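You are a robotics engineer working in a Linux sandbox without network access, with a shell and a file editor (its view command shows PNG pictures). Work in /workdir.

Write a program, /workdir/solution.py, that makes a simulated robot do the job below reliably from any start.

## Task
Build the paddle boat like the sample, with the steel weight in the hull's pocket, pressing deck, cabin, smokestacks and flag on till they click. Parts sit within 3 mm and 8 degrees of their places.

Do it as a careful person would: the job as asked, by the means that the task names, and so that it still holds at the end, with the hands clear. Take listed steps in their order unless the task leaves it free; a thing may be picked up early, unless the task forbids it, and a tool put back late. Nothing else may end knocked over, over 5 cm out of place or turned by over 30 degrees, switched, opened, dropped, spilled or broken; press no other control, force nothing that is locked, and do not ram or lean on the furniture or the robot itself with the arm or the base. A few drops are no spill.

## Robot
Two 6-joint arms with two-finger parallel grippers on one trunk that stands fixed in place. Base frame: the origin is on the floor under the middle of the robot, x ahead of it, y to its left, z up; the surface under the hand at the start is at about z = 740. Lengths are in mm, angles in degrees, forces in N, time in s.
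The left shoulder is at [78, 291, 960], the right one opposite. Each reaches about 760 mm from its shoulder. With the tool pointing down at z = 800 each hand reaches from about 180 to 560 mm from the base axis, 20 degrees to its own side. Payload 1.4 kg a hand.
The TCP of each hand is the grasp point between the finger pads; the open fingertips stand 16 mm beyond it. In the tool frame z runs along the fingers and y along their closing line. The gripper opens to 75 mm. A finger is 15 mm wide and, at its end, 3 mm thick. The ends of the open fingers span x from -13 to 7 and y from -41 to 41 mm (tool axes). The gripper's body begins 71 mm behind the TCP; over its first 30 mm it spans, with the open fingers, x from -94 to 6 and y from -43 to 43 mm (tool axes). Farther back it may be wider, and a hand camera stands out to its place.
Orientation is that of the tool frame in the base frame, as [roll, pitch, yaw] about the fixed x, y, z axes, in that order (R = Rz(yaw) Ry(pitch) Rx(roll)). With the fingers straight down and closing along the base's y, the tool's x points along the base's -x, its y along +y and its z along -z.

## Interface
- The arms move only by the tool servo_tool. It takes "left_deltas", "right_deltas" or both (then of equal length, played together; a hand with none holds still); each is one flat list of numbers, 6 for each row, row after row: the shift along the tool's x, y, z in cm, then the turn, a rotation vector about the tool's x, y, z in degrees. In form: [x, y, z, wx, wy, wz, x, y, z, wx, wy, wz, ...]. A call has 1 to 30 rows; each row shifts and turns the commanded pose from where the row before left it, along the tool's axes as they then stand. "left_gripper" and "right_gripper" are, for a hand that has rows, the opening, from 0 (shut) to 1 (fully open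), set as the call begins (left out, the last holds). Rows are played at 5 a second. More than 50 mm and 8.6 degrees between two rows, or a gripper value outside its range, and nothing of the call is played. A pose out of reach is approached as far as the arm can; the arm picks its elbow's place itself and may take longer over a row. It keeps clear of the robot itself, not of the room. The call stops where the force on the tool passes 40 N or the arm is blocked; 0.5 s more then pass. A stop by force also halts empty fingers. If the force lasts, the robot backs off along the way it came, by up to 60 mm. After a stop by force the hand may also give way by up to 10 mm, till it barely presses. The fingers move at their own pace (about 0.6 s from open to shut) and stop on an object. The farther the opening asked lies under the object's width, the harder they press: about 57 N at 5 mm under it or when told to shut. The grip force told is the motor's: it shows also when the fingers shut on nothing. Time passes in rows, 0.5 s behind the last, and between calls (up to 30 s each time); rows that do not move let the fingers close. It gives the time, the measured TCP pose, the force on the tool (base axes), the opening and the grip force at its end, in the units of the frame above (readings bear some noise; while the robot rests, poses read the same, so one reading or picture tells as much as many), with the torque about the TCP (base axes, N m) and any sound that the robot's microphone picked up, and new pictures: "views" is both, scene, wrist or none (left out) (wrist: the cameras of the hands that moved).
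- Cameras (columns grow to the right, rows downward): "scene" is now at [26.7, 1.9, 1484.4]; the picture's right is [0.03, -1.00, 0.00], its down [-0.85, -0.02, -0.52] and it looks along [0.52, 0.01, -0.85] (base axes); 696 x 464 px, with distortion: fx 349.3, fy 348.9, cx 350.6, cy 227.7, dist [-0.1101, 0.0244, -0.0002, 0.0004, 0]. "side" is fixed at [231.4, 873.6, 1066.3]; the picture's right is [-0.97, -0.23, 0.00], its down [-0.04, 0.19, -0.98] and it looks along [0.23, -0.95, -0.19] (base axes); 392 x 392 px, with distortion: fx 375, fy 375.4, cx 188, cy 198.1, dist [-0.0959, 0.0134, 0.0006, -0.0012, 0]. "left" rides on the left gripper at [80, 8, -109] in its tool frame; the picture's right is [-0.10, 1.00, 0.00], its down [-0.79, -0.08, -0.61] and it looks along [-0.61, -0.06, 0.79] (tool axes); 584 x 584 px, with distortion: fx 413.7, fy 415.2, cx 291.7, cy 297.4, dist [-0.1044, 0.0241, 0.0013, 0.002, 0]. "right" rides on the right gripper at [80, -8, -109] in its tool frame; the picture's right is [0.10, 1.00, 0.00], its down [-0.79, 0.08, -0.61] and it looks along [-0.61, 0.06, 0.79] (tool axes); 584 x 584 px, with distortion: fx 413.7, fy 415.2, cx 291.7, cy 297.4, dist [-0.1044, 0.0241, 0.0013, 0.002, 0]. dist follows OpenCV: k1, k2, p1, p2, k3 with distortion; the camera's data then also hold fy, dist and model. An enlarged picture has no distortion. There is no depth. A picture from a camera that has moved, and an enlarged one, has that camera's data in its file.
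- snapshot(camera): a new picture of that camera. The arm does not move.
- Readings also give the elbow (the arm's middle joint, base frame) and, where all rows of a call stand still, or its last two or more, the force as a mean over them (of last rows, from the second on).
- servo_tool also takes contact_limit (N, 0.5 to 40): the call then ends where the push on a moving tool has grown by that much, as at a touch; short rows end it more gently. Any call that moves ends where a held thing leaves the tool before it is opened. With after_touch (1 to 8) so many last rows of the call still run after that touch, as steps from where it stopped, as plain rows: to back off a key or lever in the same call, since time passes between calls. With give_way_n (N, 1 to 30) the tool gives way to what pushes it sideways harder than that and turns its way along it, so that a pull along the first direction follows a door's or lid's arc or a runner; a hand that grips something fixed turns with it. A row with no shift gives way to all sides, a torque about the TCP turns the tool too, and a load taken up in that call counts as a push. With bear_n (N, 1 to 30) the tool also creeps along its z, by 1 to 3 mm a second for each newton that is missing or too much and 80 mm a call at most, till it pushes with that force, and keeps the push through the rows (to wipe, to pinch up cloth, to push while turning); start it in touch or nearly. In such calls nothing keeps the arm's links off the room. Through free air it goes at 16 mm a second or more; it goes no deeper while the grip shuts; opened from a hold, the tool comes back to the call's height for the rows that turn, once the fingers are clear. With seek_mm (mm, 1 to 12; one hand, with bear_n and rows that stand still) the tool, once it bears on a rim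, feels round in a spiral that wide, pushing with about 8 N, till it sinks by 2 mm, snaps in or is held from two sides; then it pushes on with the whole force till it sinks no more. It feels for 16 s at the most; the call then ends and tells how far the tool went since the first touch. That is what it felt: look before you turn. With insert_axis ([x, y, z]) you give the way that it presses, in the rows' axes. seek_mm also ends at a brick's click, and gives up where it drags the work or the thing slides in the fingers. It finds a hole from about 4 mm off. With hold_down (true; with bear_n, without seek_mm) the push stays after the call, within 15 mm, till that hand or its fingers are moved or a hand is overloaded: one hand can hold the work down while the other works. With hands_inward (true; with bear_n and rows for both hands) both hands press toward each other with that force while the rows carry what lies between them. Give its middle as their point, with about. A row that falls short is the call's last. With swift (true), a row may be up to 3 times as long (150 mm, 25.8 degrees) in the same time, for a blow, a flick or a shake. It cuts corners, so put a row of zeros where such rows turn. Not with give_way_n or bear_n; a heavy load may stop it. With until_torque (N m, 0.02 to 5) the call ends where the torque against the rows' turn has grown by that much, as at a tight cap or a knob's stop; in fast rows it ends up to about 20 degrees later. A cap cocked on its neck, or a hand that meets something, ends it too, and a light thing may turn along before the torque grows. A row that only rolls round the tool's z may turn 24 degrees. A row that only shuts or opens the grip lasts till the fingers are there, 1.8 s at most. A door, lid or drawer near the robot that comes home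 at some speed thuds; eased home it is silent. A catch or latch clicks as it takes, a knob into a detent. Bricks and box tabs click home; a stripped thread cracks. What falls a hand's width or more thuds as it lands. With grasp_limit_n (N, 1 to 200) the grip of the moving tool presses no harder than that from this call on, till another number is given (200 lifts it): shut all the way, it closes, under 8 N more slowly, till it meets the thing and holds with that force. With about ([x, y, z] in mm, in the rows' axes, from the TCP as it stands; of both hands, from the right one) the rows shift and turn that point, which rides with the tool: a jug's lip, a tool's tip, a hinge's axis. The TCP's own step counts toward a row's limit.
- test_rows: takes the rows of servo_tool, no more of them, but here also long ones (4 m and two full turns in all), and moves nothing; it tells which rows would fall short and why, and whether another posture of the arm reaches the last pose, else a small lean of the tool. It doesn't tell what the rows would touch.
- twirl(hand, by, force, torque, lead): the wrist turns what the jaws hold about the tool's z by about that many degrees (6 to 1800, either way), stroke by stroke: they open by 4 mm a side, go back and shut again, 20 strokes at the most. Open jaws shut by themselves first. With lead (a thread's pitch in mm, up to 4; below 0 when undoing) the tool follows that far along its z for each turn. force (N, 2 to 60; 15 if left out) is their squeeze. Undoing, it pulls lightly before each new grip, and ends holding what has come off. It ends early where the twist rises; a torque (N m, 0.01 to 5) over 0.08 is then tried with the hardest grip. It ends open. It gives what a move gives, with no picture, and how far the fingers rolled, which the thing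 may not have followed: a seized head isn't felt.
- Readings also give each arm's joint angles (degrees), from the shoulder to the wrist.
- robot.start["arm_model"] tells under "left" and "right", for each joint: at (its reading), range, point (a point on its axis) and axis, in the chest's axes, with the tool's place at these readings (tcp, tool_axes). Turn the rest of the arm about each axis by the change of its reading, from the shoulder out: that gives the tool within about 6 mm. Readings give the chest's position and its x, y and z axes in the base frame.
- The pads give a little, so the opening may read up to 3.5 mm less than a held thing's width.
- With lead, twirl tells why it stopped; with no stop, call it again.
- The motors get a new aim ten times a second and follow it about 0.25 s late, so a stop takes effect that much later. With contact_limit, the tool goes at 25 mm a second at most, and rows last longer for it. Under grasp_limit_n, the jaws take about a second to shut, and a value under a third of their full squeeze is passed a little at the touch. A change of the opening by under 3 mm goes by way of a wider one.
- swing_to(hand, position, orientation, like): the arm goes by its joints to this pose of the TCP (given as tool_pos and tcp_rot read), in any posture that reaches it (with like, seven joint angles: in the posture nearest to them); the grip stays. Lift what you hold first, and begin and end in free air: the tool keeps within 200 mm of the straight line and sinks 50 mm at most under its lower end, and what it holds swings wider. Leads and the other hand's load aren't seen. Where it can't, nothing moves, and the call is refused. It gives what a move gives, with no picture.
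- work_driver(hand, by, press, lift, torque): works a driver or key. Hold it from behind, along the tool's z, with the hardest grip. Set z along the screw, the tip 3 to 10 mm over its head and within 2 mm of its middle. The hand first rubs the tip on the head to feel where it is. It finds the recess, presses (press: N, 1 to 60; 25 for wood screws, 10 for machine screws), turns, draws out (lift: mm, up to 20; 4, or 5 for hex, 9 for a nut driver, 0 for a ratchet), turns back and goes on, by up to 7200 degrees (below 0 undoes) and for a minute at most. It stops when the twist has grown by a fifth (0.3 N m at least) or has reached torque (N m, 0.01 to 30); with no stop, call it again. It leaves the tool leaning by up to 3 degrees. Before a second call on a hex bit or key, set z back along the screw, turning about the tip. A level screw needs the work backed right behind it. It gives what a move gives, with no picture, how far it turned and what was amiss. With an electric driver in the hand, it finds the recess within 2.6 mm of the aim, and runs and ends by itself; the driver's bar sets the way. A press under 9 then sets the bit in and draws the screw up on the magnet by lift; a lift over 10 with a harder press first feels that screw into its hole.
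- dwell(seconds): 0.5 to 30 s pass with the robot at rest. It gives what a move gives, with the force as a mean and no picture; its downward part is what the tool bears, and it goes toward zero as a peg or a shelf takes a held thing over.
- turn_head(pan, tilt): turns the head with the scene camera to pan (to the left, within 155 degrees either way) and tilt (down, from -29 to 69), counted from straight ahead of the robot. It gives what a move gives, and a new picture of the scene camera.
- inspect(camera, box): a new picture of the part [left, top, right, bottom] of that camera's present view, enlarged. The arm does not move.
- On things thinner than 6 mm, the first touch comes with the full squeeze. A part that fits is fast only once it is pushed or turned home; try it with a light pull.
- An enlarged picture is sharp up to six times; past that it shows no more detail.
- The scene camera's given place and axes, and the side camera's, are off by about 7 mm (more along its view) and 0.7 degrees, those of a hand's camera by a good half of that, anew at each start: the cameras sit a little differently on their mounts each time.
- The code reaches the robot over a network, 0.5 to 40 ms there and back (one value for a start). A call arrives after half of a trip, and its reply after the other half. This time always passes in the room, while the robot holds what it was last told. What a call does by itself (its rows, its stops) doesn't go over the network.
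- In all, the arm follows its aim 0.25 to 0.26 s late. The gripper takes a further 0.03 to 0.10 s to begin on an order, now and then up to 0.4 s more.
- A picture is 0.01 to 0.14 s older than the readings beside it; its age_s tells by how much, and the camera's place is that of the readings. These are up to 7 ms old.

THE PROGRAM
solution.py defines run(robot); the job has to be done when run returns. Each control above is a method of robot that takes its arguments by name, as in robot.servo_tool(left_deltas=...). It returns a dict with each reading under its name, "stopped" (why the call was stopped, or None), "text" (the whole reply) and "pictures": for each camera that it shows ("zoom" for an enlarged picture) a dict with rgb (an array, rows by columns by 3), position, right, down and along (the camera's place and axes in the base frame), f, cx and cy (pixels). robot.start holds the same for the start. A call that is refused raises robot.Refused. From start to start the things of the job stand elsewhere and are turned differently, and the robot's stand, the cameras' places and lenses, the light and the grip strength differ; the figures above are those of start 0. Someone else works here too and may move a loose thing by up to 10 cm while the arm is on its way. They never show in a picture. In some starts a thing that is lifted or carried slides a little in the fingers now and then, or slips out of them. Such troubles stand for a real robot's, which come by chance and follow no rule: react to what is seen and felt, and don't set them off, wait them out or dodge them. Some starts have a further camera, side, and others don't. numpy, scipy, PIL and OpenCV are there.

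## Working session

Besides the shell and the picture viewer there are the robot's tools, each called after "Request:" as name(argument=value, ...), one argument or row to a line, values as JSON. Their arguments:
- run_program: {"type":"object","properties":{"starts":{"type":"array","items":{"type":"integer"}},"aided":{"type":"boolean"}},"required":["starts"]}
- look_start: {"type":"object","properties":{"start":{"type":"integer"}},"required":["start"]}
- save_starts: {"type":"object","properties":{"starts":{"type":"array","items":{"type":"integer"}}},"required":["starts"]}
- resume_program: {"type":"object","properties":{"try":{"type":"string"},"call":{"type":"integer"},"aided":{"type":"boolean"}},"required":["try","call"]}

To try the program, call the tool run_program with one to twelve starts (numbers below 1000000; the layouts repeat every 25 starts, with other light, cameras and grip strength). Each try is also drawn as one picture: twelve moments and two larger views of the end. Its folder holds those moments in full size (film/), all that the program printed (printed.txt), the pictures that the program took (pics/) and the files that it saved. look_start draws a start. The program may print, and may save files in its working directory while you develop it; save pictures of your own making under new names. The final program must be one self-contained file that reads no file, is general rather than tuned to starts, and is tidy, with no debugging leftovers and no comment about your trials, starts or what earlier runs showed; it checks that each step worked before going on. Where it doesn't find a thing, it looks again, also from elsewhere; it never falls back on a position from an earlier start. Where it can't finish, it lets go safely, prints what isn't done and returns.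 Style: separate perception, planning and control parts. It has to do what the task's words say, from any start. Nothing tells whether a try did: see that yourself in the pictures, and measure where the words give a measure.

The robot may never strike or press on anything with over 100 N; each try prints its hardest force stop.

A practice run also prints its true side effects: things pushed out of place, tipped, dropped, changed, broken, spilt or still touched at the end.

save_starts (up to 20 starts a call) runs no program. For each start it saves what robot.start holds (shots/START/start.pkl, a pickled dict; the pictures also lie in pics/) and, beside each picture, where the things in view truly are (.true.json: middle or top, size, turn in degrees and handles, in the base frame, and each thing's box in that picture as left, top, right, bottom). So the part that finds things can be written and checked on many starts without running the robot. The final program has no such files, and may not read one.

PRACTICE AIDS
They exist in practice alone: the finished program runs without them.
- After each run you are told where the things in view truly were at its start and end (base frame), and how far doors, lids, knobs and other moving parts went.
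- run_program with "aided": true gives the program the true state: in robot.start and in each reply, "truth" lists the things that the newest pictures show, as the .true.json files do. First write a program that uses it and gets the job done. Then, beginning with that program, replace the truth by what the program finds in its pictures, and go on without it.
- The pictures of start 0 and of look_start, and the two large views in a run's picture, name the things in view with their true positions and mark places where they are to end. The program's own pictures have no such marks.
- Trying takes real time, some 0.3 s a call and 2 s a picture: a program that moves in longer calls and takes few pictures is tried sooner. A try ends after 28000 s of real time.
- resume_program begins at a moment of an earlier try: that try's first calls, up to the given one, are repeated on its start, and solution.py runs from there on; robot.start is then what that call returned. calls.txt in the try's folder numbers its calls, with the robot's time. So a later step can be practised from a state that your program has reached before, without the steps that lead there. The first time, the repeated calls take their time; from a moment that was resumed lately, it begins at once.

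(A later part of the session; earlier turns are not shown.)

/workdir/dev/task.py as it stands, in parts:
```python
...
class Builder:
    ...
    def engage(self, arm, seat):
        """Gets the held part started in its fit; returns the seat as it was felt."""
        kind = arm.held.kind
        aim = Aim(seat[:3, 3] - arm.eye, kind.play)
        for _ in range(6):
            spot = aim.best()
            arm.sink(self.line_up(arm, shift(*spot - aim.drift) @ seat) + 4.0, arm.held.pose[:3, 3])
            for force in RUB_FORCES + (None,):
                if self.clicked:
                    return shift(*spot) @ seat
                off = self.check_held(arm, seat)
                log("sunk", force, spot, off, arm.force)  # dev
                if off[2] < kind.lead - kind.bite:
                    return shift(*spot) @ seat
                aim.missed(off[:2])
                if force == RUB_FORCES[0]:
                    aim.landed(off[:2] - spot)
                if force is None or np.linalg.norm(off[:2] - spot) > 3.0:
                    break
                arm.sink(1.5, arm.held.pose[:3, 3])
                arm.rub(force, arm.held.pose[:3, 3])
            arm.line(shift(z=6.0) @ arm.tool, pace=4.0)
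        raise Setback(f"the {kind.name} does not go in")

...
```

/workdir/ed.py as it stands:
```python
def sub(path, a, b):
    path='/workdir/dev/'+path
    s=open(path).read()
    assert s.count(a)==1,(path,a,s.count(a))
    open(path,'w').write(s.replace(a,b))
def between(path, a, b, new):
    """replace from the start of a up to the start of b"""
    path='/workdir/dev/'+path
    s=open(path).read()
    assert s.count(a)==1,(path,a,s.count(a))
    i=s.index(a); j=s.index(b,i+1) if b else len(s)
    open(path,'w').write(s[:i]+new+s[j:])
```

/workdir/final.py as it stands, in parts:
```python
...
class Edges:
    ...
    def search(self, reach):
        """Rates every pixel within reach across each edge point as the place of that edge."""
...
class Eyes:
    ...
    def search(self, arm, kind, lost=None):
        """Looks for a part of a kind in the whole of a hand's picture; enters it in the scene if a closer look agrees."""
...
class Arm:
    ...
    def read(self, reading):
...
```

Request:
run_program(
  starts=[310,289,291,292,293,294,295,296,297,298,299,300],
)

```text
start 310: the program ran to its end; ended at 454 s after 285 calls; force stops 0; side effects: none; picture: runs/056_start310/film.png
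truly, at the start (base frame, mm): steel weight middle [572.0, 122.0, 757.0], turned 119.0 degrees; paddle wheel axle middle [357.0, 326.0, 770.0], turned 176.0 degrees; orange life ring middle [459.0, -270.0, 757.0], turned 150.0 degrees; white deck middle [494.0, 246.0, 764.0], turned -24.0 degrees; yellow cabin middle [625.0, 225.0, 756.0], turned -89.0 degrees; red smokestack middle [415.0, 50.0, 765.0], turned 141.0 degrees; red smokestack middle [343.0, 151.0, 765.0], turned -168.0 degrees; green flag middle [552.0, -38.0, 775.0], turned 120.0 degrees; boat work board middle [468.0, 50.0, 750.0], turned -90.0 degrees; blue hull middle [475.0, 56.0, 766.0], turned -90.0 degrees; sample boat middle [545.0, -193.0, 793.0], turned -90.0 degrees; red pennant middle [370.0, 495.0, 782.0], turned -90.0 degrees; yellow hopper middle [440.0, 498.0, 773.0], turned -90.0 degrees
truly, at the end (base frame, mm): steel weight middle [475.0, 75.0, 761.0], turned 90.0 degrees; paddle wheel axle middle [474.0, 76.0, 772.0], turned 89.0 degrees; orange life ring middle [474.0, 115.0, 788.0], turned -144.0 degrees; white deck middle [475.0, 56.0, 788.0], turned -90.0 degrees; yellow cabin middle [475.0, 63.0, 799.0], turned -90.0 degrees; red smokestack middle [474.0, 78.0, 821.0], turned 81.0 degrees; red smokestack middle [475.0, 48.0, 821.0], turned 165.0 degrees; green flag middle [475.0, 4.0, 807.0], turned -88.0 degrees; red pennant middle [370.0, 495.0, 782.0], turned -90.0 degrees
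The boat is built.

start 289: the program ran to its end; ended at 345 s after 246 calls; force stops 0; side effects: none; picture: runs/056_start289/film.png
truly, at the start (base frame, mm): steel weight middle [416.0, 166.0, 757.0], turned 32.0 degrees; paddle wheel axle middle [643.0, 93.0, 765.0], turned 88.0 degrees; orange life ring middle [438.0, 16.0, 757.0], turned -117.0 degrees; white deck middle [599.0, 235.0, 764.0], turned -31.0 degrees; yellow cabin middle [392.0, 280.0, 768.0], turned 85.0 degrees; red smokestack middle [420.0, 87.0, 765.0], turned -84.0 degrees; red smokestack middle [459.0, -51.0, 765.0], turned -33.0 degrees; green flag middle [441.0, -295.0, 775.0], turned -152.0 degrees; boat work board middle [518.0, 50.0, 750.0], turned -90.0 degrees; blue hull middle [525.0, 56.0, 766.0], turned -90.0 degrees; red pennant middle [420.0, 495.0, 782.0], turned -90.0 degrees; yellow hopper middle [490.0, 498.0, 773.0], turned -90.0 degrees; red pennant middle [420.0, 558.0, 782.0], turned -90.0 degrees; sample boat middle [595.0, -193.0, 793.0], turned -90.0 degrees; sample mill middle [593.0, 539.0, 878.0], turned -90.0 degrees
truly, at the end (base frame, mm): steel weight middle [525.0, 75.0, 761.0], turned -91.0 degrees; paddle wheel axle middle [524.0, 74.0, 772.0], turned -90.0 degrees; orange life ring middle [523.0, 115.0, 788.0], turned -132.0 degrees; white deck middle [524.0, 56.0, 788.0], turned -90.0 degrees; yellow cabin middle [524.0, 63.0, 799.0], turned 90.0 degrees; red smokestack middle [524.0, 78.0, 821.0], turned -84.0 degrees; red smokestack middle [524.0, 48.0, 821.0], turned -47.0 degrees; green flag middle [525.0, 4.0, 807.0], turned -89.0 degrees
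Setback: the deck is not where it was.
The boat is built.

start 291: the program ran to its end; ended at 401 s after 262 calls; force stops 0; side effects: none; picture: runs/056_start291/film.png
truly, at the start (base frame, mm): steel weight middle [421.0, 13.0, 749.0], turned -105.0 degrees; paddle wheel axle middle [478.0, 60.0, 770.0], turned 179.0 degrees; orange life ring middle [504.0, -60.0, 757.0], turned 13.0 degrees; white deck middle [659.0, 97.0, 764.0], turned -83.0 degrees; yellow cabin middle [472.0, 309.0, 768.0], turned 173.0 degrees; red smokestack middle [462.0, -337.0, 765.0], turned 108.0 degrees; red smokestack middle [464.0, -250.0, 765.0], turned 77.0 degrees; green flag middle [540.0, -205.0, 775.0], turned -164.0 degrees; door middle [-150.0, -572.0, 999.0], turned to 0.0 degrees (shut 0.0, open 100.0); blue hull middle [575.0, -44.0, 766.0], turned -90.0 degrees; boat work board middle [568.0, -50.0, 750.0], turned -90.0 degrees; red pennant middle [470.0, 395.0, 782.0], turned -90.0 degrees
truly, at the end (base frame, mm): steel weight middle [574.0, -24.0, 761.0], turned -91.0 degrees; paddle wheel axle middle [574.0, -25.0, 772.0], turned 88.0 degrees; orange life ring middle [576.0, 15.0, 788.0], turned -22.0 degrees; white deck middle [575.0, -43.0, 788.0], turned -91.0 degrees; yellow cabin middle [575.0, -36.0, 799.0], turned 89.0 degrees; red smokestack middle [574.0, -51.0, 821.0], turned 178.0 degrees; red smokestack middle [575.0, -21.0, 821.0], turned 95.0 degrees; green flag middle [574.0, -95.0, 807.0], turned -90.0 degrees
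truly, parts that move: door turns from 0 (shut) to 100 (open) degrees: 0 at the start, 0 to 0 on the way, 0 at the end
The boat is built.

start 292: the program ran to its end; ended at 509 s after 318 calls; force stops 0; side effects: none; picture: runs/056_start292/film.png
truly, at the start (base frame, mm): steel weight middle [497.0, 50.0, 757.0], turned 36.0 degrees; paddle wheel axle middle [552.0, 264.0, 770.0], turned 65.0 degrees; orange life ring middle [541.0, -199.0, 757.0], turned 75.0 degrees; white deck middle [695.0, 236.0, 764.0], turned -93.0 degrees; yellow cabin middle [478.0, 163.0, 765.0], turned 64.0 degrees; red smokestack middle [526.0, -317.0, 765.0], turned 63.0 degrees; red smokestack middle [617.0, -120.0, 765.0], turned -125.0 degrees; green flag middle [587.0, -312.0, 775.0], turned 30.0 degrees; blue hull middle [625.0, 6.0, 766.0], turned -90.0 degrees; boat work board middle [618.0, 0.0, 750.0], turned -90.0 degrees; sample boat middle [695.0, -243.0, 793.0], turned -90.0 degrees
truly, at the end (base frame, mm): steel weight middle [624.0, 26.0, 761.0], turned 90.0 degrees; paddle wheel axle middle [625.0, 25.0, 772.0], turned 90.0 degrees; orange life ring middle [624.0, 67.0, 788.0], turned 109.0 degrees; white deck middle [624.0, 7.0, 788.0], turned -90.0 degrees; yellow cabin middle [624.0, 14.0, 799.0], turned 90.0 degrees; red smokestack middle [624.0, -1.0, 821.0], turned 109.0 degrees; red smokestack middle [624.0, 29.0, 821.0], turned -110.0 degrees; green flag middle [624.0, -45.0, 807.0], turned -89.0 degrees
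The boat is built.

start 293: the program ran to its end; ended at 416 s after 280 calls; force stops 0; side effects: none; picture: runs/056_start293/film.png
truly, at the start (base frame, mm): steel weight middle [319.0, 66.0, 749.0], turned 78.0 degrees; paddle wheel axle middle [351.0, 341.0, 765.0], turned -90.0 degrees; orange life ring middle [540.0, -4.0, 757.0], turned 158.0 degrees; white deck middle [610.0, 152.0, 760.0], turned -91.0 degrees; yellow cabin middle [552.0, 327.0, 768.0], turned 168.0 degrees; red smokestack middle [380.0, -17.0, 765.0], turned 50.0 degrees; red smokestack middle [414.0, -331.0, 765.0], turned -73.0 degrees; green flag middle [332.0, -300.0, 763.0], turned 35.0 degrees; blue hull middle [475.0, 6.0, 766.0], turned -90.0 degrees; boat work board middle [468.0, 0.0, 750.0], turned -90.0 degrees; sample boat middle [545.0, -243.0, 793.0], turned -90.0 degrees; red pennant middle [370.0, 445.0, 782.0], turned -90.0 degrees; yellow hopper middle [440.0, 448.0, 773.0], turned -90.0 degrees; red pennant middle [370.0, 508.0, 782.0], turned -90.0 degrees
truly, at the end (base frame, mm): steel weight middle [474.0, 25.0, 761.0], turned 90.0 degrees; paddle wheel axle middle [474.0, 26.0, 772.0], turned -90.0 degrees; orange life ring middle [473.0, 66.0, 788.0], turned 143.0 degrees; white deck middle [474.0, 7.0, 788.0], turned -90.0 degrees; yellow cabin middle [474.0, 14.0, 799.0], turned 90.0 degrees; red smokestack middle [474.0, 29.0, 821.0], turned 64.0 degrees; red smokestack middle [474.0, -1.0, 821.0], turned -10.0 degrees; green flag middle [475.0, -45.0, 807.0], turned -89.0 degrees; red pennant middle [370.0, 445.0, 782.0], turned -90.0 degrees; yellow hopper middle [440.0, 448.0, 773.0], turned -90.0 degrees
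The boat is built.

start 294: the program ran to its end; ended at 609 s after 377 calls; force stops 0; side effects: none; picture: runs/056_start294/film.png
truly, at the start (base frame, mm): steel weight middle [448.0, -39.0, 757.0], turned -125.0 degrees; paddle wheel axle middle [473.0, 351.0, 770.0], turned -19.0 degrees; orange life ring middle [540.0, -305.0, 757.0], turned -99.0 degrees; white deck middle [617.0, 341.0, 764.0], turned 123.0 degrees; yellow cabin middle [469.0, 122.0, 768.0], turned 175.0 degrees; red smokestack middle [689.0, 146.0, 765.0], turned 142.0 degrees; red smokestack middle [426.0, -202.0, 749.0], turned -92.0 degrees; green flag middle [666.0, -74.0, 775.0], turned -153.0 degrees; red pennant middle [470.0, 495.0, 782.0], turned -90.0 degrees; red pennant middle [470.0, 558.0, 782.0], turned -90.0 degrees; yellow hopper middle [540.0, 498.0, 773.0], turned -90.0 degrees; purple pail middle [472.0, 632.0, 766.0], turned -90.0 degrees; green sieve middle [532.0, 593.0, 760.0], turned -90.0 degrees; white catch pan middle [480.0, 705.0, 760.0], turned -2.0 degrees; sample mill middle [643.0, 539.0, 878.0], turned -90.0 degrees; sample boat middle [645.0, -193.0, 793.0], turned -90.0 degrees
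truly, at the end (base frame, mm): steel weight middle [574.0, 74.0, 761.0], turned -90.0 degrees; paddle wheel axle middle [573.0, 74.0, 772.0], turned -90.0 degrees; orange life ring middle [574.0, 115.0, 788.0], turned -38.0 degrees; white deck middle [574.0, 56.0, 788.0], turned -90.0 degrees; yellow cabin middle [574.0, 63.0, 799.0], turned -90.0 degrees; red smokestack middle [574.0, 78.0, 821.0], turned 143.0 degrees; red smokestack middle [574.0, 48.0, 821.0], turned -160.0 degrees; green flag middle [575.0, 4.0, 807.0], turned -89.0 degrees
Setback: stopped in row 2 (left hand): the arm was blocked; the commanded pose is now the measured one.
Setback: stopped in row 5 (left hand): the held thing left the tool; the commanded pose is now the measured one.
The boat is built.

start 295: the program ran to its end; ended at 402 s after 280 calls; force stops 0; side effects: none; picture: runs/056_start295/film.png
truly, at the start (base frame, mm): steel weight middle [319.0, 158.0, 745.0], turned 114.0 degrees; paddle wheel axle middle [467.0, 244.0, 770.0], turned -27.0 degrees; orange life ring middle [558.0, -71.0, 757.0], turned 96.0 degrees; white deck middle [557.0, 166.0, 764.0], turned -95.0 degrees; yellow cabin middle [463.0, 82.0, 768.0], turned 0.0 degrees; red smokestack middle [356.0, -153.0, 765.0], turned 11.0 degrees; red smokestack middle [378.0, -368.0, 765.0], turned 3.0 degrees; green flag middle [317.0, -257.0, 763.0], turned 173.0 degrees; sample boat middle [545.0, -293.0, 793.0], turned -90.0 degrees; blue hull middle [475.0, -44.0, 766.0], turned -90.0 degrees; boat work board middle [468.0, -50.0, 750.0], turned -90.0 degrees; red pennant middle [370.0, 395.0, 782.0], turned -90.0 degrees; yellow hopper middle [440.0, 398.0, 773.0],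 turned -90.0 degrees; red pennant middle [370.0, 458.0, 782.0], turned -90.0 degrees; sample mill middle [543.0, 439.0, 878.0], turned -90.0 degrees; green sieve middle [432.0, 493.0, 760.0], turned -90.0 degrees
truly, at the end (base frame, mm): steel weight middle [474.0, -24.0, 761.0], turned 90.0 degrees; paddle wheel axle middle [474.0, -26.0, 772.0], turned -90.0 degrees; orange life ring middle [476.0, 16.0, 788.0], turned 80.0 degrees; white deck middle [475.0, -44.0, 788.0], turned -90.0 degrees; yellow cabin middle [475.0, -37.0, 799.0], turned -90.0 degrees; red smokestack middle [475.0, -22.0, 821.0], turned 10.0 degrees; red smokestack middle [475.0, -52.0, 821.0], turned 79.0 degrees; green flag middle [475.0, -96.0, 807.0], turned -90.0 degrees; red pennant middle [370.0, 395.0, 782.0], turned -90.0 degrees; yellow hopper middle [440.0, 398.0, 773.0], turned -90.0 degrees; sample mill middle [543.0, 439.0, 878.0], turned -90.0 degrees; red pennant middle [370.0, 458.0, 782.0], turned -90.0 degrees
Setback: stopped in row 9 (left hand): the held thing left the tool; the commanded pose is now the measured one.
The boat is built.

start 296: the program ran to its end; ended at 428 s after 285 calls; force stops 0; side effects: none; picture: runs/056_start296/film.png
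truly, at the start (base frame, mm): steel weight middle [637.0, 73.0, 757.0], turned 40.0 degrees; paddle wheel axle middle [475.0, 41.0, 770.0], turned 170.0 degrees; orange life ring middle [569.0, -277.0, 757.0], turned -19.0 degrees; white deck middle [622.0, 159.0, 764.0], turned -160.0 degrees; yellow cabin middle [455.0, 236.0, 768.0], turned 46.0 degrees; red smokestack middle [488.0, -39.0, 765.0], turned -113.0 degrees; red smokestack middle [476.0, -164.0, 765.0], turned 123.0 degrees; green flag middle [481.0, -339.0, 775.0], turned 52.0 degrees; red pennant middle [470.0, 458.0, 782.0], turned -90.0 degrees; red pennant middle [470.0, 395.0, 782.0], turned -90.0 degrees; purple pail middle [472.0, 532.0, 766.0], turned -90.0 degrees; boat work board middle [568.0, -50.0, 750.0], turned -90.0 degrees; white catch pan middle [480.0, 605.0, 760.0], turned -2.0 degrees; blue hull middle [575.0, -44.0, 766.0], turned -90.0 degrees; yellow hopper middle [540.0, 398.0, 773.0], turned -90.0 degrees; green sieve middle [532.0, 493.0, 760.0], turned -90.0 degrees
truly, at the end (base frame, mm): steel weight middle [574.0, -24.0, 761.0], turned 90.0 degrees; paddle wheel axle middle [576.0, -24.0, 772.0], turned 90.0 degrees; orange life ring middle [576.0, 17.0, 788.0], turned 23.0 degrees; white deck middle [574.0, -43.0, 788.0], turned -90.0 degrees; yellow cabin middle [574.0, -36.0, 799.0], turned 90.0 degrees; red smokestack middle [574.0, -21.0, 821.0], turned -116.0 degrees; red smokestack middle [574.0, -51.0, 821.0], turned 156.0 degrees; green flag middle [574.0, -95.0, 807.0], turned -90.0 degrees
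The boat is built.

start 297: the program ran to its end; ended at 395 s after 263 calls; force stops 0; side effects: none; picture: runs/056_start297/film.png
truly, at the start (base frame, mm): steel weight middle [510.0, 233.0, 757.0], turned -130.0 degrees; paddle wheel axle middle [542.0, 396.0, 770.0], turned -105.0 degrees; orange life ring middle [525.0, -171.0, 757.0], turned 2.0 degrees; white deck middle [731.0, 332.0, 764.0], turned -53.0 degrees; yellow cabin middle [735.0, 152.0, 768.0], turned 145.0 degrees; red smokestack middle [464.0, -160.0, 753.0], turned 155.0 degrees; red smokestack middle [553.0, -315.0, 765.0], turned 65.0 degrees; green flag middle [470.0, -63.0, 763.0], turned 171.0 degrees; red pennant middle [520.0, 495.0, 782.0], turned -90.0 degrees; red pennant middle [520.0, 558.0, 782.0], turned -90.0 degrees; purple pail middle [522.0, 632.0, 766.0], turned -90.0 degrees; yellow hopper middle [590.0, 498.0, 773.0], turned -90.0 degrees; sample boat middle [695.0, -193.0, 793.0], turned -90.0 degrees; green sieve middle [582.0, 593.0, 760.0], turned -90.0 degrees; white catch pan middle [530.0, 705.0, 760.0], turned -2.0 degrees; boat work board middle [618.0, 50.0, 750.0], turned -90.0 degrees
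truly, at the end (base frame, mm): steel weight middle [624.0, 76.0, 761.0], turned -90.0 degrees; paddle wheel axle middle [625.0, 77.0, 772.0], turned -90.0 degrees; orange life ring middle [625.0, 117.0, 788.0], turned 4.0 degrees; white deck middle [624.0, 57.0, 788.0], turned -90.0 degrees; yellow cabin middle [624.0, 64.0, 799.0], turned 90.0 degrees; red smokestack middle [624.0, 79.0, 821.0], turned -176.0 degrees; red smokestack middle [624.0, 49.0, 821.0], turned 112.0 degrees; green flag middle [624.0, 5.0, 807.0], turned -89.0 degrees
The boat is built.

start 298: the program ran to its end; ended at 430 s after 295 calls; force stops 0; side effects: none; picture: runs/056_start298/film.png
truly, at the start (base frame, mm): steel weight middle [433.0, 204.0, 757.0], turned -135.0 degrees; paddle wheel axle middle [535.0, 376.0, 770.0], turned -10.0 degrees; orange life ring middle [392.0, 25.0, 757.0], turned 98.0 degrees; white deck middle [603.0, 67.0, 762.0], turned 57.0 degrees; yellow cabin middle [609.0, 311.0, 764.0], turned 159.0 degrees; red smokestack middle [358.0, 128.0, 765.0], turned -35.0 degrees; red smokestack middle [397.0, -84.0, 765.0], turned 110.0 degrees; green flag middle [324.0, -187.0, 763.0], turned 141.0 degrees; blue hull middle [475.0, 56.0, 766.0], turned -90.0 degrees; boat work board middle [467.0, 50.0, 750.0], turned -90.0 degrees; red pennant middle [370.0, 495.0, 782.0], turned -90.0 degrees; yellow hopper middle [440.0, 498.0, 773.0], turned -90.0 degrees; sample boat middle [545.0, -193.0, 793.0], turned -90.0 degrees; red pennant middle [370.0, 558.0, 782.0], turned -90.0 degrees; sample mill middle [543.0, 539.0, 878.0], turned -90.0 degrees; green sieve middle [432.0, 593.0, 760.0], turned -90.0 degrees
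truly, at the end (base frame, mm): steel weight middle [475.0, 75.0, 761.0], turned 89.0 degrees; paddle wheel axle middle [475.0, 76.0, 772.0], turned -91.0 degrees; orange life ring middle [475.0, 116.0, 788.0], turned 64.0 degrees; white deck middle [474.0, 57.0, 788.0], turned -91.0 degrees; yellow cabin middle [475.0, 64.0, 799.0], turned 89.0 degrees; red smokestack middle [475.0, 79.0, 821.0], turned -37.0 degrees; red smokestack middle [474.0, 49.0, 821.0], turned 95.0 degrees; green flag middle [474.0, 5.0, 807.0], turned -90.0 degrees
The boat is built.

start 299: the program ran to its end; ended at 437 s after 312 calls; force stops 0; side effects: none; picture: runs/056_start299/film.png
truly, at the start (base frame, mm): steel weight middle [626.0, 250.0, 757.0], turned 160.0 degrees; paddle wheel axle middle [484.0, 268.0, 770.0], turned -98.0 degrees; orange life ring middle [382.0, -166.0, 752.0], turned -154.0 degrees; white deck middle [642.0, 132.0, 764.0], turned 109.0 degrees; yellow cabin middle [615.0, 332.0, 768.0], turned 57.0 degrees; red smokestack middle [455.0, 116.0, 765.0], turned -4.0 degrees; red smokestack middle [406.0, -227.0, 765.0], turned -37.0 degrees; green flag middle [437.0, -134.0, 775.0], turned -67.0 degrees; blue hull middle [525.0, 56.0, 766.0], turned -90.0 degrees; boat work board middle [518.0, 50.0, 750.0], turned -90.0 degrees; sample boat middle [595.0, -193.0, 793.0], turned -90.0 degrees; red pennant middle [420.0, 495.0, 782.0], turned -90.0 degrees; yellow hopper middle [490.0, 498.0, 773.0], turned -90.0 degrees; red pennant middle [420.0, 558.0, 782.0], turned -90.0 degrees; sample mill middle [593.0, 539.0, 878.0], turned -90.0 degrees
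truly, at the end (base frame, mm): steel weight middle [525.0, 76.0, 761.0], turned 90.0 degrees; paddle wheel axle middle [525.0, 75.0, 772.0], turned -90.0 degrees; orange life ring middle [526.0, 115.0, 788.0], turned -35.0 degrees; white deck middle [525.0, 56.0, 788.0], turned -90.0 degrees; yellow cabin middle [525.0, 63.0, 799.0], turned 90.0 degrees; red smokestack middle [525.0, 78.0, 821.0], turned -1.0 degrees; red smokestack middle [525.0, 48.0, 821.0], turned 12.0 degrees; green flag middle [525.0, 4.0, 807.0], turned -89.0 degrees
Setback: stopped in row 13 (left hand): the held thing left the tool; the commanded pose is now the measured one.
The boat is built.

start 300: the program ran to its end; ended at 421 s after 303 calls; force stops 0; side effects: none; picture: runs/056_start300/film.png
truly, at the start (base frame, mm): steel weight middle [358.0, 34.0, 757.0], turned -34.0 degrees; paddle wheel axle middle [408.0, 253.0, 770.0], turned 130.0 degrees; orange life ring middle [375.0, 105.0, 757.0], turned -118.0 degrees; white deck middle [591.0, 246.0, 764.0], turned -102.0 degrees; yellow cabin middle [465.0, 232.0, 768.0], turned -85.0 degrees; red smokestack middle [342.0, -89.0, 765.0], turned 144.0 degrees; red smokestack middle [466.0, -278.0, 765.0], turned -60.0 degrees; green flag middle [392.0, -266.0, 775.0], turned 78.0 degrees; blue hull middle [475.0, 56.0, 766.0], turned -90.0 degrees; boat work board middle [468.0, 50.0, 750.0], turned -90.0 degrees; sample boat middle [545.0, -193.0, 793.0], turned -90.0 degrees; red pennant middle [370.0, 495.0, 782.0], turned -90.0 degrees; yellow hopper middle [440.0, 498.0, 773.0], turned -90.0 degrees
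truly, at the end (base frame, mm): steel weight middle [475.0, 75.0, 761.0], turned -90.0 degrees; paddle wheel axle middle [475.0, 75.0, 772.0], turned 92.0 degrees; orange life ring middle [474.0, 115.0, 788.0], turned -150.0 degrees; white deck middle [476.0, 56.0, 788.0], turned -89.0 degrees; yellow cabin middle [475.0, 63.0, 799.0], turned -89.0 degrees; red smokestack middle [475.0, 78.0, 821.0], turned 173.0 degrees; red smokestack middle [476.0, 48.0, 821.0], turned 1.0 degrees; green flag middle [476.0, 4.0, 807.0], turned -89.0 degrees
The boat is built.
```

```bash
cd /workdir; for r in 294 295 299 289 310; do echo == $r; grep -n "PLAN\|SETBACK\|LOST\|>>" runs/056_start$r/log.txt | grep -v "snap\|click" | cut -c1-210; done
```

```text
== 294
11: 14    16 >> taken
16: 16    22 >> taken
20: 19    30 >> taken
26: 22    40 >> taken
31: 25    49 >> taken
35: 28    57 >> taken
40: 28    57 PLAN steel weight left 4.87 final True w 40 64.00 64.00 [  95.3 -127.7    5.4] tilt [30. 30.]
124: 75   126 PLAN paddle wheel axle left 3.42 final True w 6 30.00 30.00 [-294.2 -101.9   17.8] tilt [31.7 30. ]
159: 94   152 PLAN deck left 5.89 final False w 8 32.00 32.00 [-285.    43.1   11.7] tilt [40. 35.]
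180:110   179 PLAN deck left 2.92 final True w 44 68.00 68.00 [-187.2   -4.2   11.9] tilt [35.1 35. ]
224:144   240 >> stopped in row 2 (left hand): the arm was blocked; the commanded pose is now the measured one
225:144   240 SETBACK Setback('stopped in row 2 (left hand): the arm was blocked; the commanded pose is now the measured one') 
235:154   258 PLAN deck left 3.11 final True w 44 68.00 68.00 [121.6 -98.   11.9] tilt [35.4 35. ]
256:167   276 >> stopped in row 5 (left hand): the held thing left the tool; the commanded pose is now the measured one
257:167   276 SETBACK Setback('stopped in row 5 (left hand): the held thing left the tool; the commanded pose is now the measured one') 
258:167   276 LOST [122.9 -96.7  23.3   1. ]
268:177   285 PLAN deck left 3.52 final True w 44 68.00 68.00 [121.9 -98.1  11.4] tilt [34.6 35. ]
314:204   335 PLAN life ring right 0.75 final False w 28 52.00 52.00 [359.8 -36.1   5. ] tilt [19.9 20. ]
336:221   366 PLAN life ring left 2.22 final True w 28 52.00 44.00 [ 72.5 -96.5   5. ] tilt [30.1 30. ]
381:246   402 PLAN cabin left 3.43 final True w 56 75.00 75.00 [ -66.4 -105.3   15.8] tilt [35.1 35. ]
421:271   457 PLAN smokestack left 4.14 final True w 19 43.00 43.00 [-89.9 114.6  13.4] tilt [45. 45.]
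472:300   495 PLAN smokestack right 3.02 final False w 19 43.00 43.00 [ 257.2 -149.3   -2.7] tilt [44.9 28.7]
496:318   531 PLAN smokestack right 3.53 final True w 19 43.00 43.00 [234.9 -94.1  13.7] tilt [40.1 40. ]
529:338   560 PLAN flag right 4.36 final True w 16 40.00 40.00 [129.7  90.5  23.5] tilt [45.3 45. ]
== 295
11: 14    16 >> taken
16: 16    22 >> taken
20: 19    30 >> taken
26: 22    40 >> taken
31: 24    44 >> taken
35: 26    51 >> taken
40: 26    51 PLAN steel weight left 2.73 final True w 18 28.00 28.00 [-201.2 -156.4   -6.5] tilt [15. 15.]
54: 36    68 >> stopped in row 9 (left hand): the held thing left the tool; the commanded pose is now the measured one
55: 36    68 SETBACK Setback('stopped in row 9 (left hand): the held thing left the tool; the commanded pose is now the measured one') 
56: 36    68 LOST [-172.5 -123.9   76.4    1. ]
68: 46    75 PLAN steel weight left 3.11 final True w 18 28.00 28.00 [-233.  -157.5   -6.5] tilt [15. 15.]
134: 82   122 PLAN paddle wheel axle left 2.32 final True w 6 30.00 30.00 [-287.7   -8.1   17.9] tilt [22.4 20. ]
171:102   150 PLAN deck left 1.86 final True w 44 68.00 68.00 [-210.1   82.9   11.6] tilt [29.6 30. ]
231:133   185 PLAN life ring right 2.30 final True w 28 52.00 44.00 [27.1 82.5  5. ] tilt [29.9 30. ]
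295:165   226 PLAN cabin left 1.89 final True w 40 64.00 64.00 [-125.6  -12.    15.7] tilt [24.7 25. ]
336:191   295 PLAN smokestack right 0.62 final True w 19 43.00 43.00 [ 109.5 -118.9   13.5] tilt [20. 20.]
383:219   332 PLAN smokestack right 0.54 final True w 19 43.00 43.00 [323.4 -97.2  13.5] tilt [15. 15.]
435:249   367 PLAN flag right 0.56 final True w 16 40.00 40.00 [ 213.3 -157.4   11.4] tilt [15.1 15. ]
== 299
11: 14    16 >> taken
16: 16    21 >> taken
20: 19    30 >> taken
26: 22    39 >> taken
31: 24    44 >> taken
35: 27    52 >> taken
40: 27    52 PLAN steel weight left 2.38 final True w 18 42.00 28.00 [-193.   100.7    5.5] tilt [30. 30.]
94: 58    98 PLAN paddle wheel axle left 1.68 final True w 6 30.00 30.00 [-211.1  -40.9   17.8] tilt [15.1 15. ]
131: 78   124 PLAN deck left 6.48 final False w 6 30.00 30.00 [-75.6 119.   10.4] tilt [39.3 35. ]
154: 95   151 PLAN deck left 1.40 final True w 44 68.00 68.00 [-136.9    0.9   12. ] tilt [20.1 20. ]
169:105   168 >> stopped in row 13 (left hand): the held thing left the tool; the commanded pose is now the measured one
170:105   168 SETBACK Setback('stopped in row 13 (left hand): the held thing left the tool; the commanded pose is now the measured one') 
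171:105   168 LOST [-91.   -9.   76.2   1. ]
181:115   175 PLAN deck left 1.72 final True w 44 68.00 68.00 [-126.2   -3.5   11.5] tilt [20. 20.]
235:146   218 PLAN life ring left 2.19 final True w 28 52.00 52.00 [ 220.8 -142.8   -0.9] tilt [23.2 15. ]
290:176   270 PLAN cabin left 2.32 final True w 56 75.00 75.00 [-275.2   91.3   15.8] tilt [29.9 30. ]
349:209   316 PLAN smokestack left 0.61 final True w 19 43.00 43.00 [-59.8 -69.5  13.5] tilt [20. 20.]
390:233   344 PLAN smokestack right 1.90 final True w 19 43.00 43.00 [ 281.8 -119.5   13.5] tilt [29.9 30. ]
469:279   402 PLAN flag right 2.07 final True w 16 40.00 40.00 [189.4 -88.8  23.4] tilt [25. 25.]
== 289
11: 12    16 >> taken
16: 14    23 >> taken
20: 17    31 >> taken
26: 20    40 >> taken
31: 22    45 >> taken
35: 25    54 >> taken
40: 25    54 PLAN steel weight left 1.60 final True w 18 42.00 28.00 [-109.3 -109.5    5.5] tilt [14.9 15. ]
102: 60   104 PLAN paddle wheel axle left 4.07 final True w 6 22.00 30.00 [-36.1 117.7  12.9] tilt [36.4 35. ]
156: 88   142 PLAN deck left 2.05 final True w 28 52.00 52.00 [-179.1   74.6   11.7] tilt [24.8 25. ]
160: 91   147 >> taken
162: 91   147 SETBACK Setback('the deck is not where it was') 
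172: 99   155 PLAN deck left 1.43 final True w 44 68.00 68.00 [-204.1    0.6   11.7] tilt [19.7 20. ]
208:121   185 PLAN life ring left 1.25 final True w 28 52.00 52.00 [ 39.3 -86.7   5. ] tilt [15. 15.]
246:141   208 PLAN cabin left 1.55 final True w 56 75.00 75.00 [-224.5 -131.5   15.8] tilt [19.8 20. ]
285:166   245 PLAN smokestack left 0.69 final True w 19 43.00 43.00 [ -31.6 -104.4   13.5] tilt [19.9 20. ]
320:189   275 PLAN smokestack left 1.40 final True w 19 43.00 43.00 [106.3 -66.   13.5] tilt [25. 25.]
363:214   304 PLAN flag right 2.40 final True w 16 40.00 40.00 [349.7 -84.8  23.4] tilt [34.9 35. ]
== 310
11: 14    16 >> taken
16: 16    21 >> taken
20: 18    28 >> taken
26: 21    36 >> taken
31: 23    41 >> taken
35: 25    46 >> taken
40: 25    46 PLAN steel weight left 3.60 final True w 18 42.00 28.00 [-65.7  96.2   5.5] tilt [35. 35.]
100: 59    97 PLAN paddle wheel axle left 1.39 final True w 6 30.00 30.00 [-269.  -118.1   17.9] tilt [5.1 5. ]
152: 89   138 PLAN deck left 0.48 final True w 44 68.00 68.00 [-190.    19.8   11.6] tilt [ 9.8 10. ]
202:116   172 PLAN life ring right 2.78 final True w 28 52.00 52.00 [325.1 -16.5   5. ] tilt [29.9 30. ]
248:142   210 PLAN flag left 0.92 final False w 16 40.00 40.00 [94.3 75.9 23.4] tilt [35.1 35. ]
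275:161   263 PLAN cabin left 5.04 final False w 8 32.00 32.00 [-168.9  150.4    3.8] tilt [49.7 35. ]
294:176   307 PLAN cabin left 0.79 final True w 40 64.00 64.00 [-136.6   42.1   15.8] tilt [ 9.9 10. ]
333:200   340 PLAN smokestack left 0.54 final True w 19 43.00 43.00 [  6.6 -60.   13.5] tilt [14.9 15. ]
377:227   379 PLAN smokestack left 0.48 final True w 19 43.00 43.00 [ -94.2 -132.1   13.5] tilt [ 9.8 10. ]
410:247   404 PLAN flag right 1.11 final True w 16 40.00 40.00 [121.3  -5.9  22.9] tilt [20.1 20. ]
```

```bash
cd /workdir; sed -n 180,262p runs/056_start294/log.txt | grep -v "placed\|camera" | cut -c1-190; grep -n "^14[0-6]\b" runs/056_start294/calls.txt | cut -c1-200; ls runs/056_start294/o1[2-6]*
```

```text
110   179 PLAN deck left 2.92 final True w 44 68.00 68.00 [-187.2   -4.2   11.9] tilt [35.1 35. ]
110   179 route 3 32.00
112   185 sight deck 0.92 [ 0.6 -0.2  0.2  0.4 -0.1  0. ] [92.3 84.4 59.7]
114   187 sight deck 0.89 [-0.5  0.   0.1 -0.  -0.1 -0.5] [89.1 79.6 66.7]
115   189     nudge [ 0.5 -0.1  0.8 -0.2  0.1 -0.2] [ 0.3  0.9 -1.1 -0.1  0.1 -0.1]
116   190 gripped 42.80 44
117   192 route 3 32.00
119   197 sight deck 0.80 [-0.2  2.4 -5.8 -3.8  0.2  0.9] [80.  86.9 92.9]
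120   199     nudge [ 1.   0.6  3.6  1.1 -0.4 -0.2] [ 0.3 -1.5  0.8 -1.2  0.5 -0.7]
121   200     nudged [  0. -33.   0. -25. -32.   0.] [ -1. -47.  11. -41. -54.   8.]
121   200     nudge [-0.7  0.1 -1.   1.   0.1  0.1] [ 0.1 -1.3  0.1 -1.1 -0.1 -0.3]
122   201     nudged [ 0.  0.  0.  0. 35.  0.] [  1.   6. -12.  40.  30.  -9.]
122   201     nudge [ 0.2  0.7 -0.9  1.2 -0.2 -0. ] [ 0.1 -0.5  0.2 -0.7  0.4 -0.2]
123   202     nudged [  0.  15.   0. -26.   0.   0.] [ -0.  20.  -1. -20.   2.   9.]
123   202     nudge [-0.   0.3  0.6  1.1 -0.1 -0. ] [ 0.1  0.6  0.2 -0.8  0.1 -0.3]
124   202 sight deck 0.72 [ 0.1 -0.1 -0.2  0.4  0.2 -0.2] [72.1 90.3 95.4]
124   202 lined 8.26 [-0.3  0.4  0.7  0.7 -0.3  0.2]
126   204 sight deck 0.72 [-0.  -0.  -0.   0.2 -0.  -0. ] [72.1 49.3 92.4]
126   204 sunk 0.80 [0. 0.] [ 0.6 -0.1  4.  -0.4  0.3 -0.2] [-6.4  3.1  2.2]
129   210 sight deck 0.72 [ 0.  -0.1  0.  -0.  -0.   0. ] [72.5 50.1 94.6]
129   210 sunk 1.30 [0. 0.] [ 2.1  1.8  3.6 -0.3 -0.  -0. ] [-9.1  4.1  2.5]
132   215 sight deck 0.70 [ 0.  -0.1  0.  -0.1  0.  -0. ] [70.3 50.1 94. ]
132   215 sunk None [0. 0.] [ 3.   2.6  3.3 -0.3 -0.3  0.1] [-4.9  1.9  3. ]
133   217 lowered [-2.9 -2.4 -3.2 -0.5  0.6 -0.1] [ 4.7 -3.8  0. ]
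134   218 pushed 3.00 [-2.5 -1.8 -2.4 -0.4  0.6 -0.1] [ 3.6 -1.2  3.7]
135   219 pushed 5.00 [-2.3 -1.5 -2.2 -0.3  0.5 -0.1] [-4.9  3.2  4.3]
136   220 pushed 7.00 [-2.2 -0.8 -1.5 -0.2  0.6 -0.3] [-1.5  0.2  6.2]
138   225 pushed 9.00 [-2.7 -0.4 -0.9 -0.   0.8 -0.3] [-2.2  1.4  9.7]
140   230 pushed 12.00 [-2.5  0.9 -0.3  0.3  0.7 -0.2] [-1.1  0.8 11.3]
142   235 pushed 15.00 [-1.8  2.2  1.1  0.5  0.6 -0.2] [ 1.2 -1.5 14.9]
144   240 >> stopped in row 2 (left hand): the arm was blocked; the commanded pose is now the measured one
144   240 SETBACK Setback('stopped in row 2 (left hand): the arm was blocked; the commanded pose is now the measured one') 
145   242 route 3 32.00
148   247 sight deck 0.95 [ 0.1 -2.3  0.3  0.7 -0.3 -1. ] [95.  82.  81.6]
152   252 sight deck 0.97 [-0.8  0.1  0.   0.4 -0.1  0. ] [97.4 84.6 86.7]
152   252 route 1 32.00
154   258 checkpoint cpu 20
154   258 PLAN deck left 3.11 final True w 44 68.00 68.00 [121.6 -98.   11.9] tilt [35.4 35. ]
154   258 route 1 32.00
156   263 sight deck 0.95 [-0.   0.2 -0.1  0.1 -0.   0. ] [95.  84.4 83. ]
158   265 sight deck 0.96 [ 0.   0.3  0.  -0.  -0.  -0.1] [95.9 86.  87.7]
159   267     nudge [-2.2 -4.1 -0.6 -0.5  0.6  0.2] [-0.2  0.5 -0.3 -0.  -0.3 -0.2]
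160   268     nudged [  0.   0.   0. 117. -38.   0.] [  2. -11.  18.  27. -43.  -8.]
160   268     nudge [-2.1 -2.3  0.5 -0.   0.6  0.5] [-0.1  0.3 -0.3  1.1 -0.3  0. ]
161   269     nudged [ 0.  0.  0. 71.  0.  0.] [0. 0. 0. 0. 0. 0.]
161   269     nudge [-2.1 -2.3  0.5 -0.   0.6  0.5] [-0.1  0.3 -0.3  1.1 -0.1  0. ]
162   270     nudged [ 0.  0.  0. 71.  0.  0.] [0. 0. 0. 0. 0. 0.]
162   270     nudge [-2.1 -2.3  0.5 -0.   0.6  0.5] [-0.1  0.3 -0.3  1.1 -0.1  0. ]
163   270     nudged [ 0.  0.  0. 71.  0.  0.] [-0. -0.  0.  0.  0. -0.]
163   270     nudge [-2.1 -2.3  0.5 -0.   0.6  0.5] [-0.1  0.3 -0.3  1.1 -0.1  0. ]
164   272     nudged [ 0.  0.  0. 71.  0.  0.] [0. 0. 0. 0. 0. 0.]
164   272     nudge [-2.1 -2.3  0.5 -0.   0.6  0.5] [-0.1  0.3 -0.3  1.1 -0.1  0. ]
165   272     nudged [ 0.  0.  0. 71.  0.  0.] [0. 0. 0. 0. 0. 0.]
166   274 gripped 42.80 44
167   276 >> stopped in row 5 (left hand): the held thing left the tool; the commanded pose is now the measured one
167   276 SETBACK Setback('stopped in row 5 (left hand): the held thing left the tool; the commanded pose is now the measured one') 
167   276 LOST [122.9 -96.7  23.3   1. ]
168   278 route 1 32.00
170   284 checkpoint cpu 20
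177   285 head 0.85
177   285   found cabin 0.86 [ -66.4 -105.3   15.8] lean 0 up 1.0
140:140 229.8 s servo_tool
141:141 233.8 s servo_tool
142:142 234.7 s servo_tool
143:143 238.7 s servo_tool
144:144 240.1 s servo_tool
145:145 241.9 s servo_tool
146:146 245.5 s servo_tool
runs/056_start294/o124_deck.jpg
runs/056_start294/o126_deck.jpg
runs/056_start294/o129_deck.jpg
runs/056_start294/o132_deck.jpg
runs/056_start294/o148_deck.jpg
runs/056_start294/o152_deck.jpg
runs/056_start294/o156_deck.jpg
runs/056_start294/o158_deck.jpg
```

```bash
cd /workdir; python - <<'E'
from ed import *
sub('task.py','''                log("sunk", force, spot, off, arm.force)  # dev
                if off[2] < kind.lead - kind.bite:
''','''                log("sunk", force, spot, off, arm.force)  # dev
                if kind.lead - off[2] > max(kind.bite, 0.6 * np.linalg.norm(off[:2]) - 0.9):
''')
E
grep -h "sunk" runs/05[1-6]_*/log.txt | wc -l; python - <<'E'
import glob,re,numpy as np
# deck engagements: last "sunk" before lowered
for f in sorted(glob.glob('/workdir/runs/05[1-6]_*/log.txt')):
    L=open(f).read().split('\n');kind=None;last=None
    for l in L:
        m=re.search(r'PLAN (.*?) (left|right)',l)
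        if m: kind=m.group(1);last=None
        if kind=='deck' and ' sunk ' in l:
            v=re.findall(r'\[([^\]]*)\]',l);last=np.array(v[1].split(),float)
        if kind=='deck' and ' lowered ' in l and last is not None:
            a=np.linalg.norm(last[:2])
            if 4-last[2]<max(.4,.6*a-.9)+.15: print(f[14:26],last[:3],'%.1f'%a)
            last=None
E
```

```text
444
051_start277 [-0.   0.   3.6] 0.0
056_start294 [3.  2.6 3.3] 4.0
```

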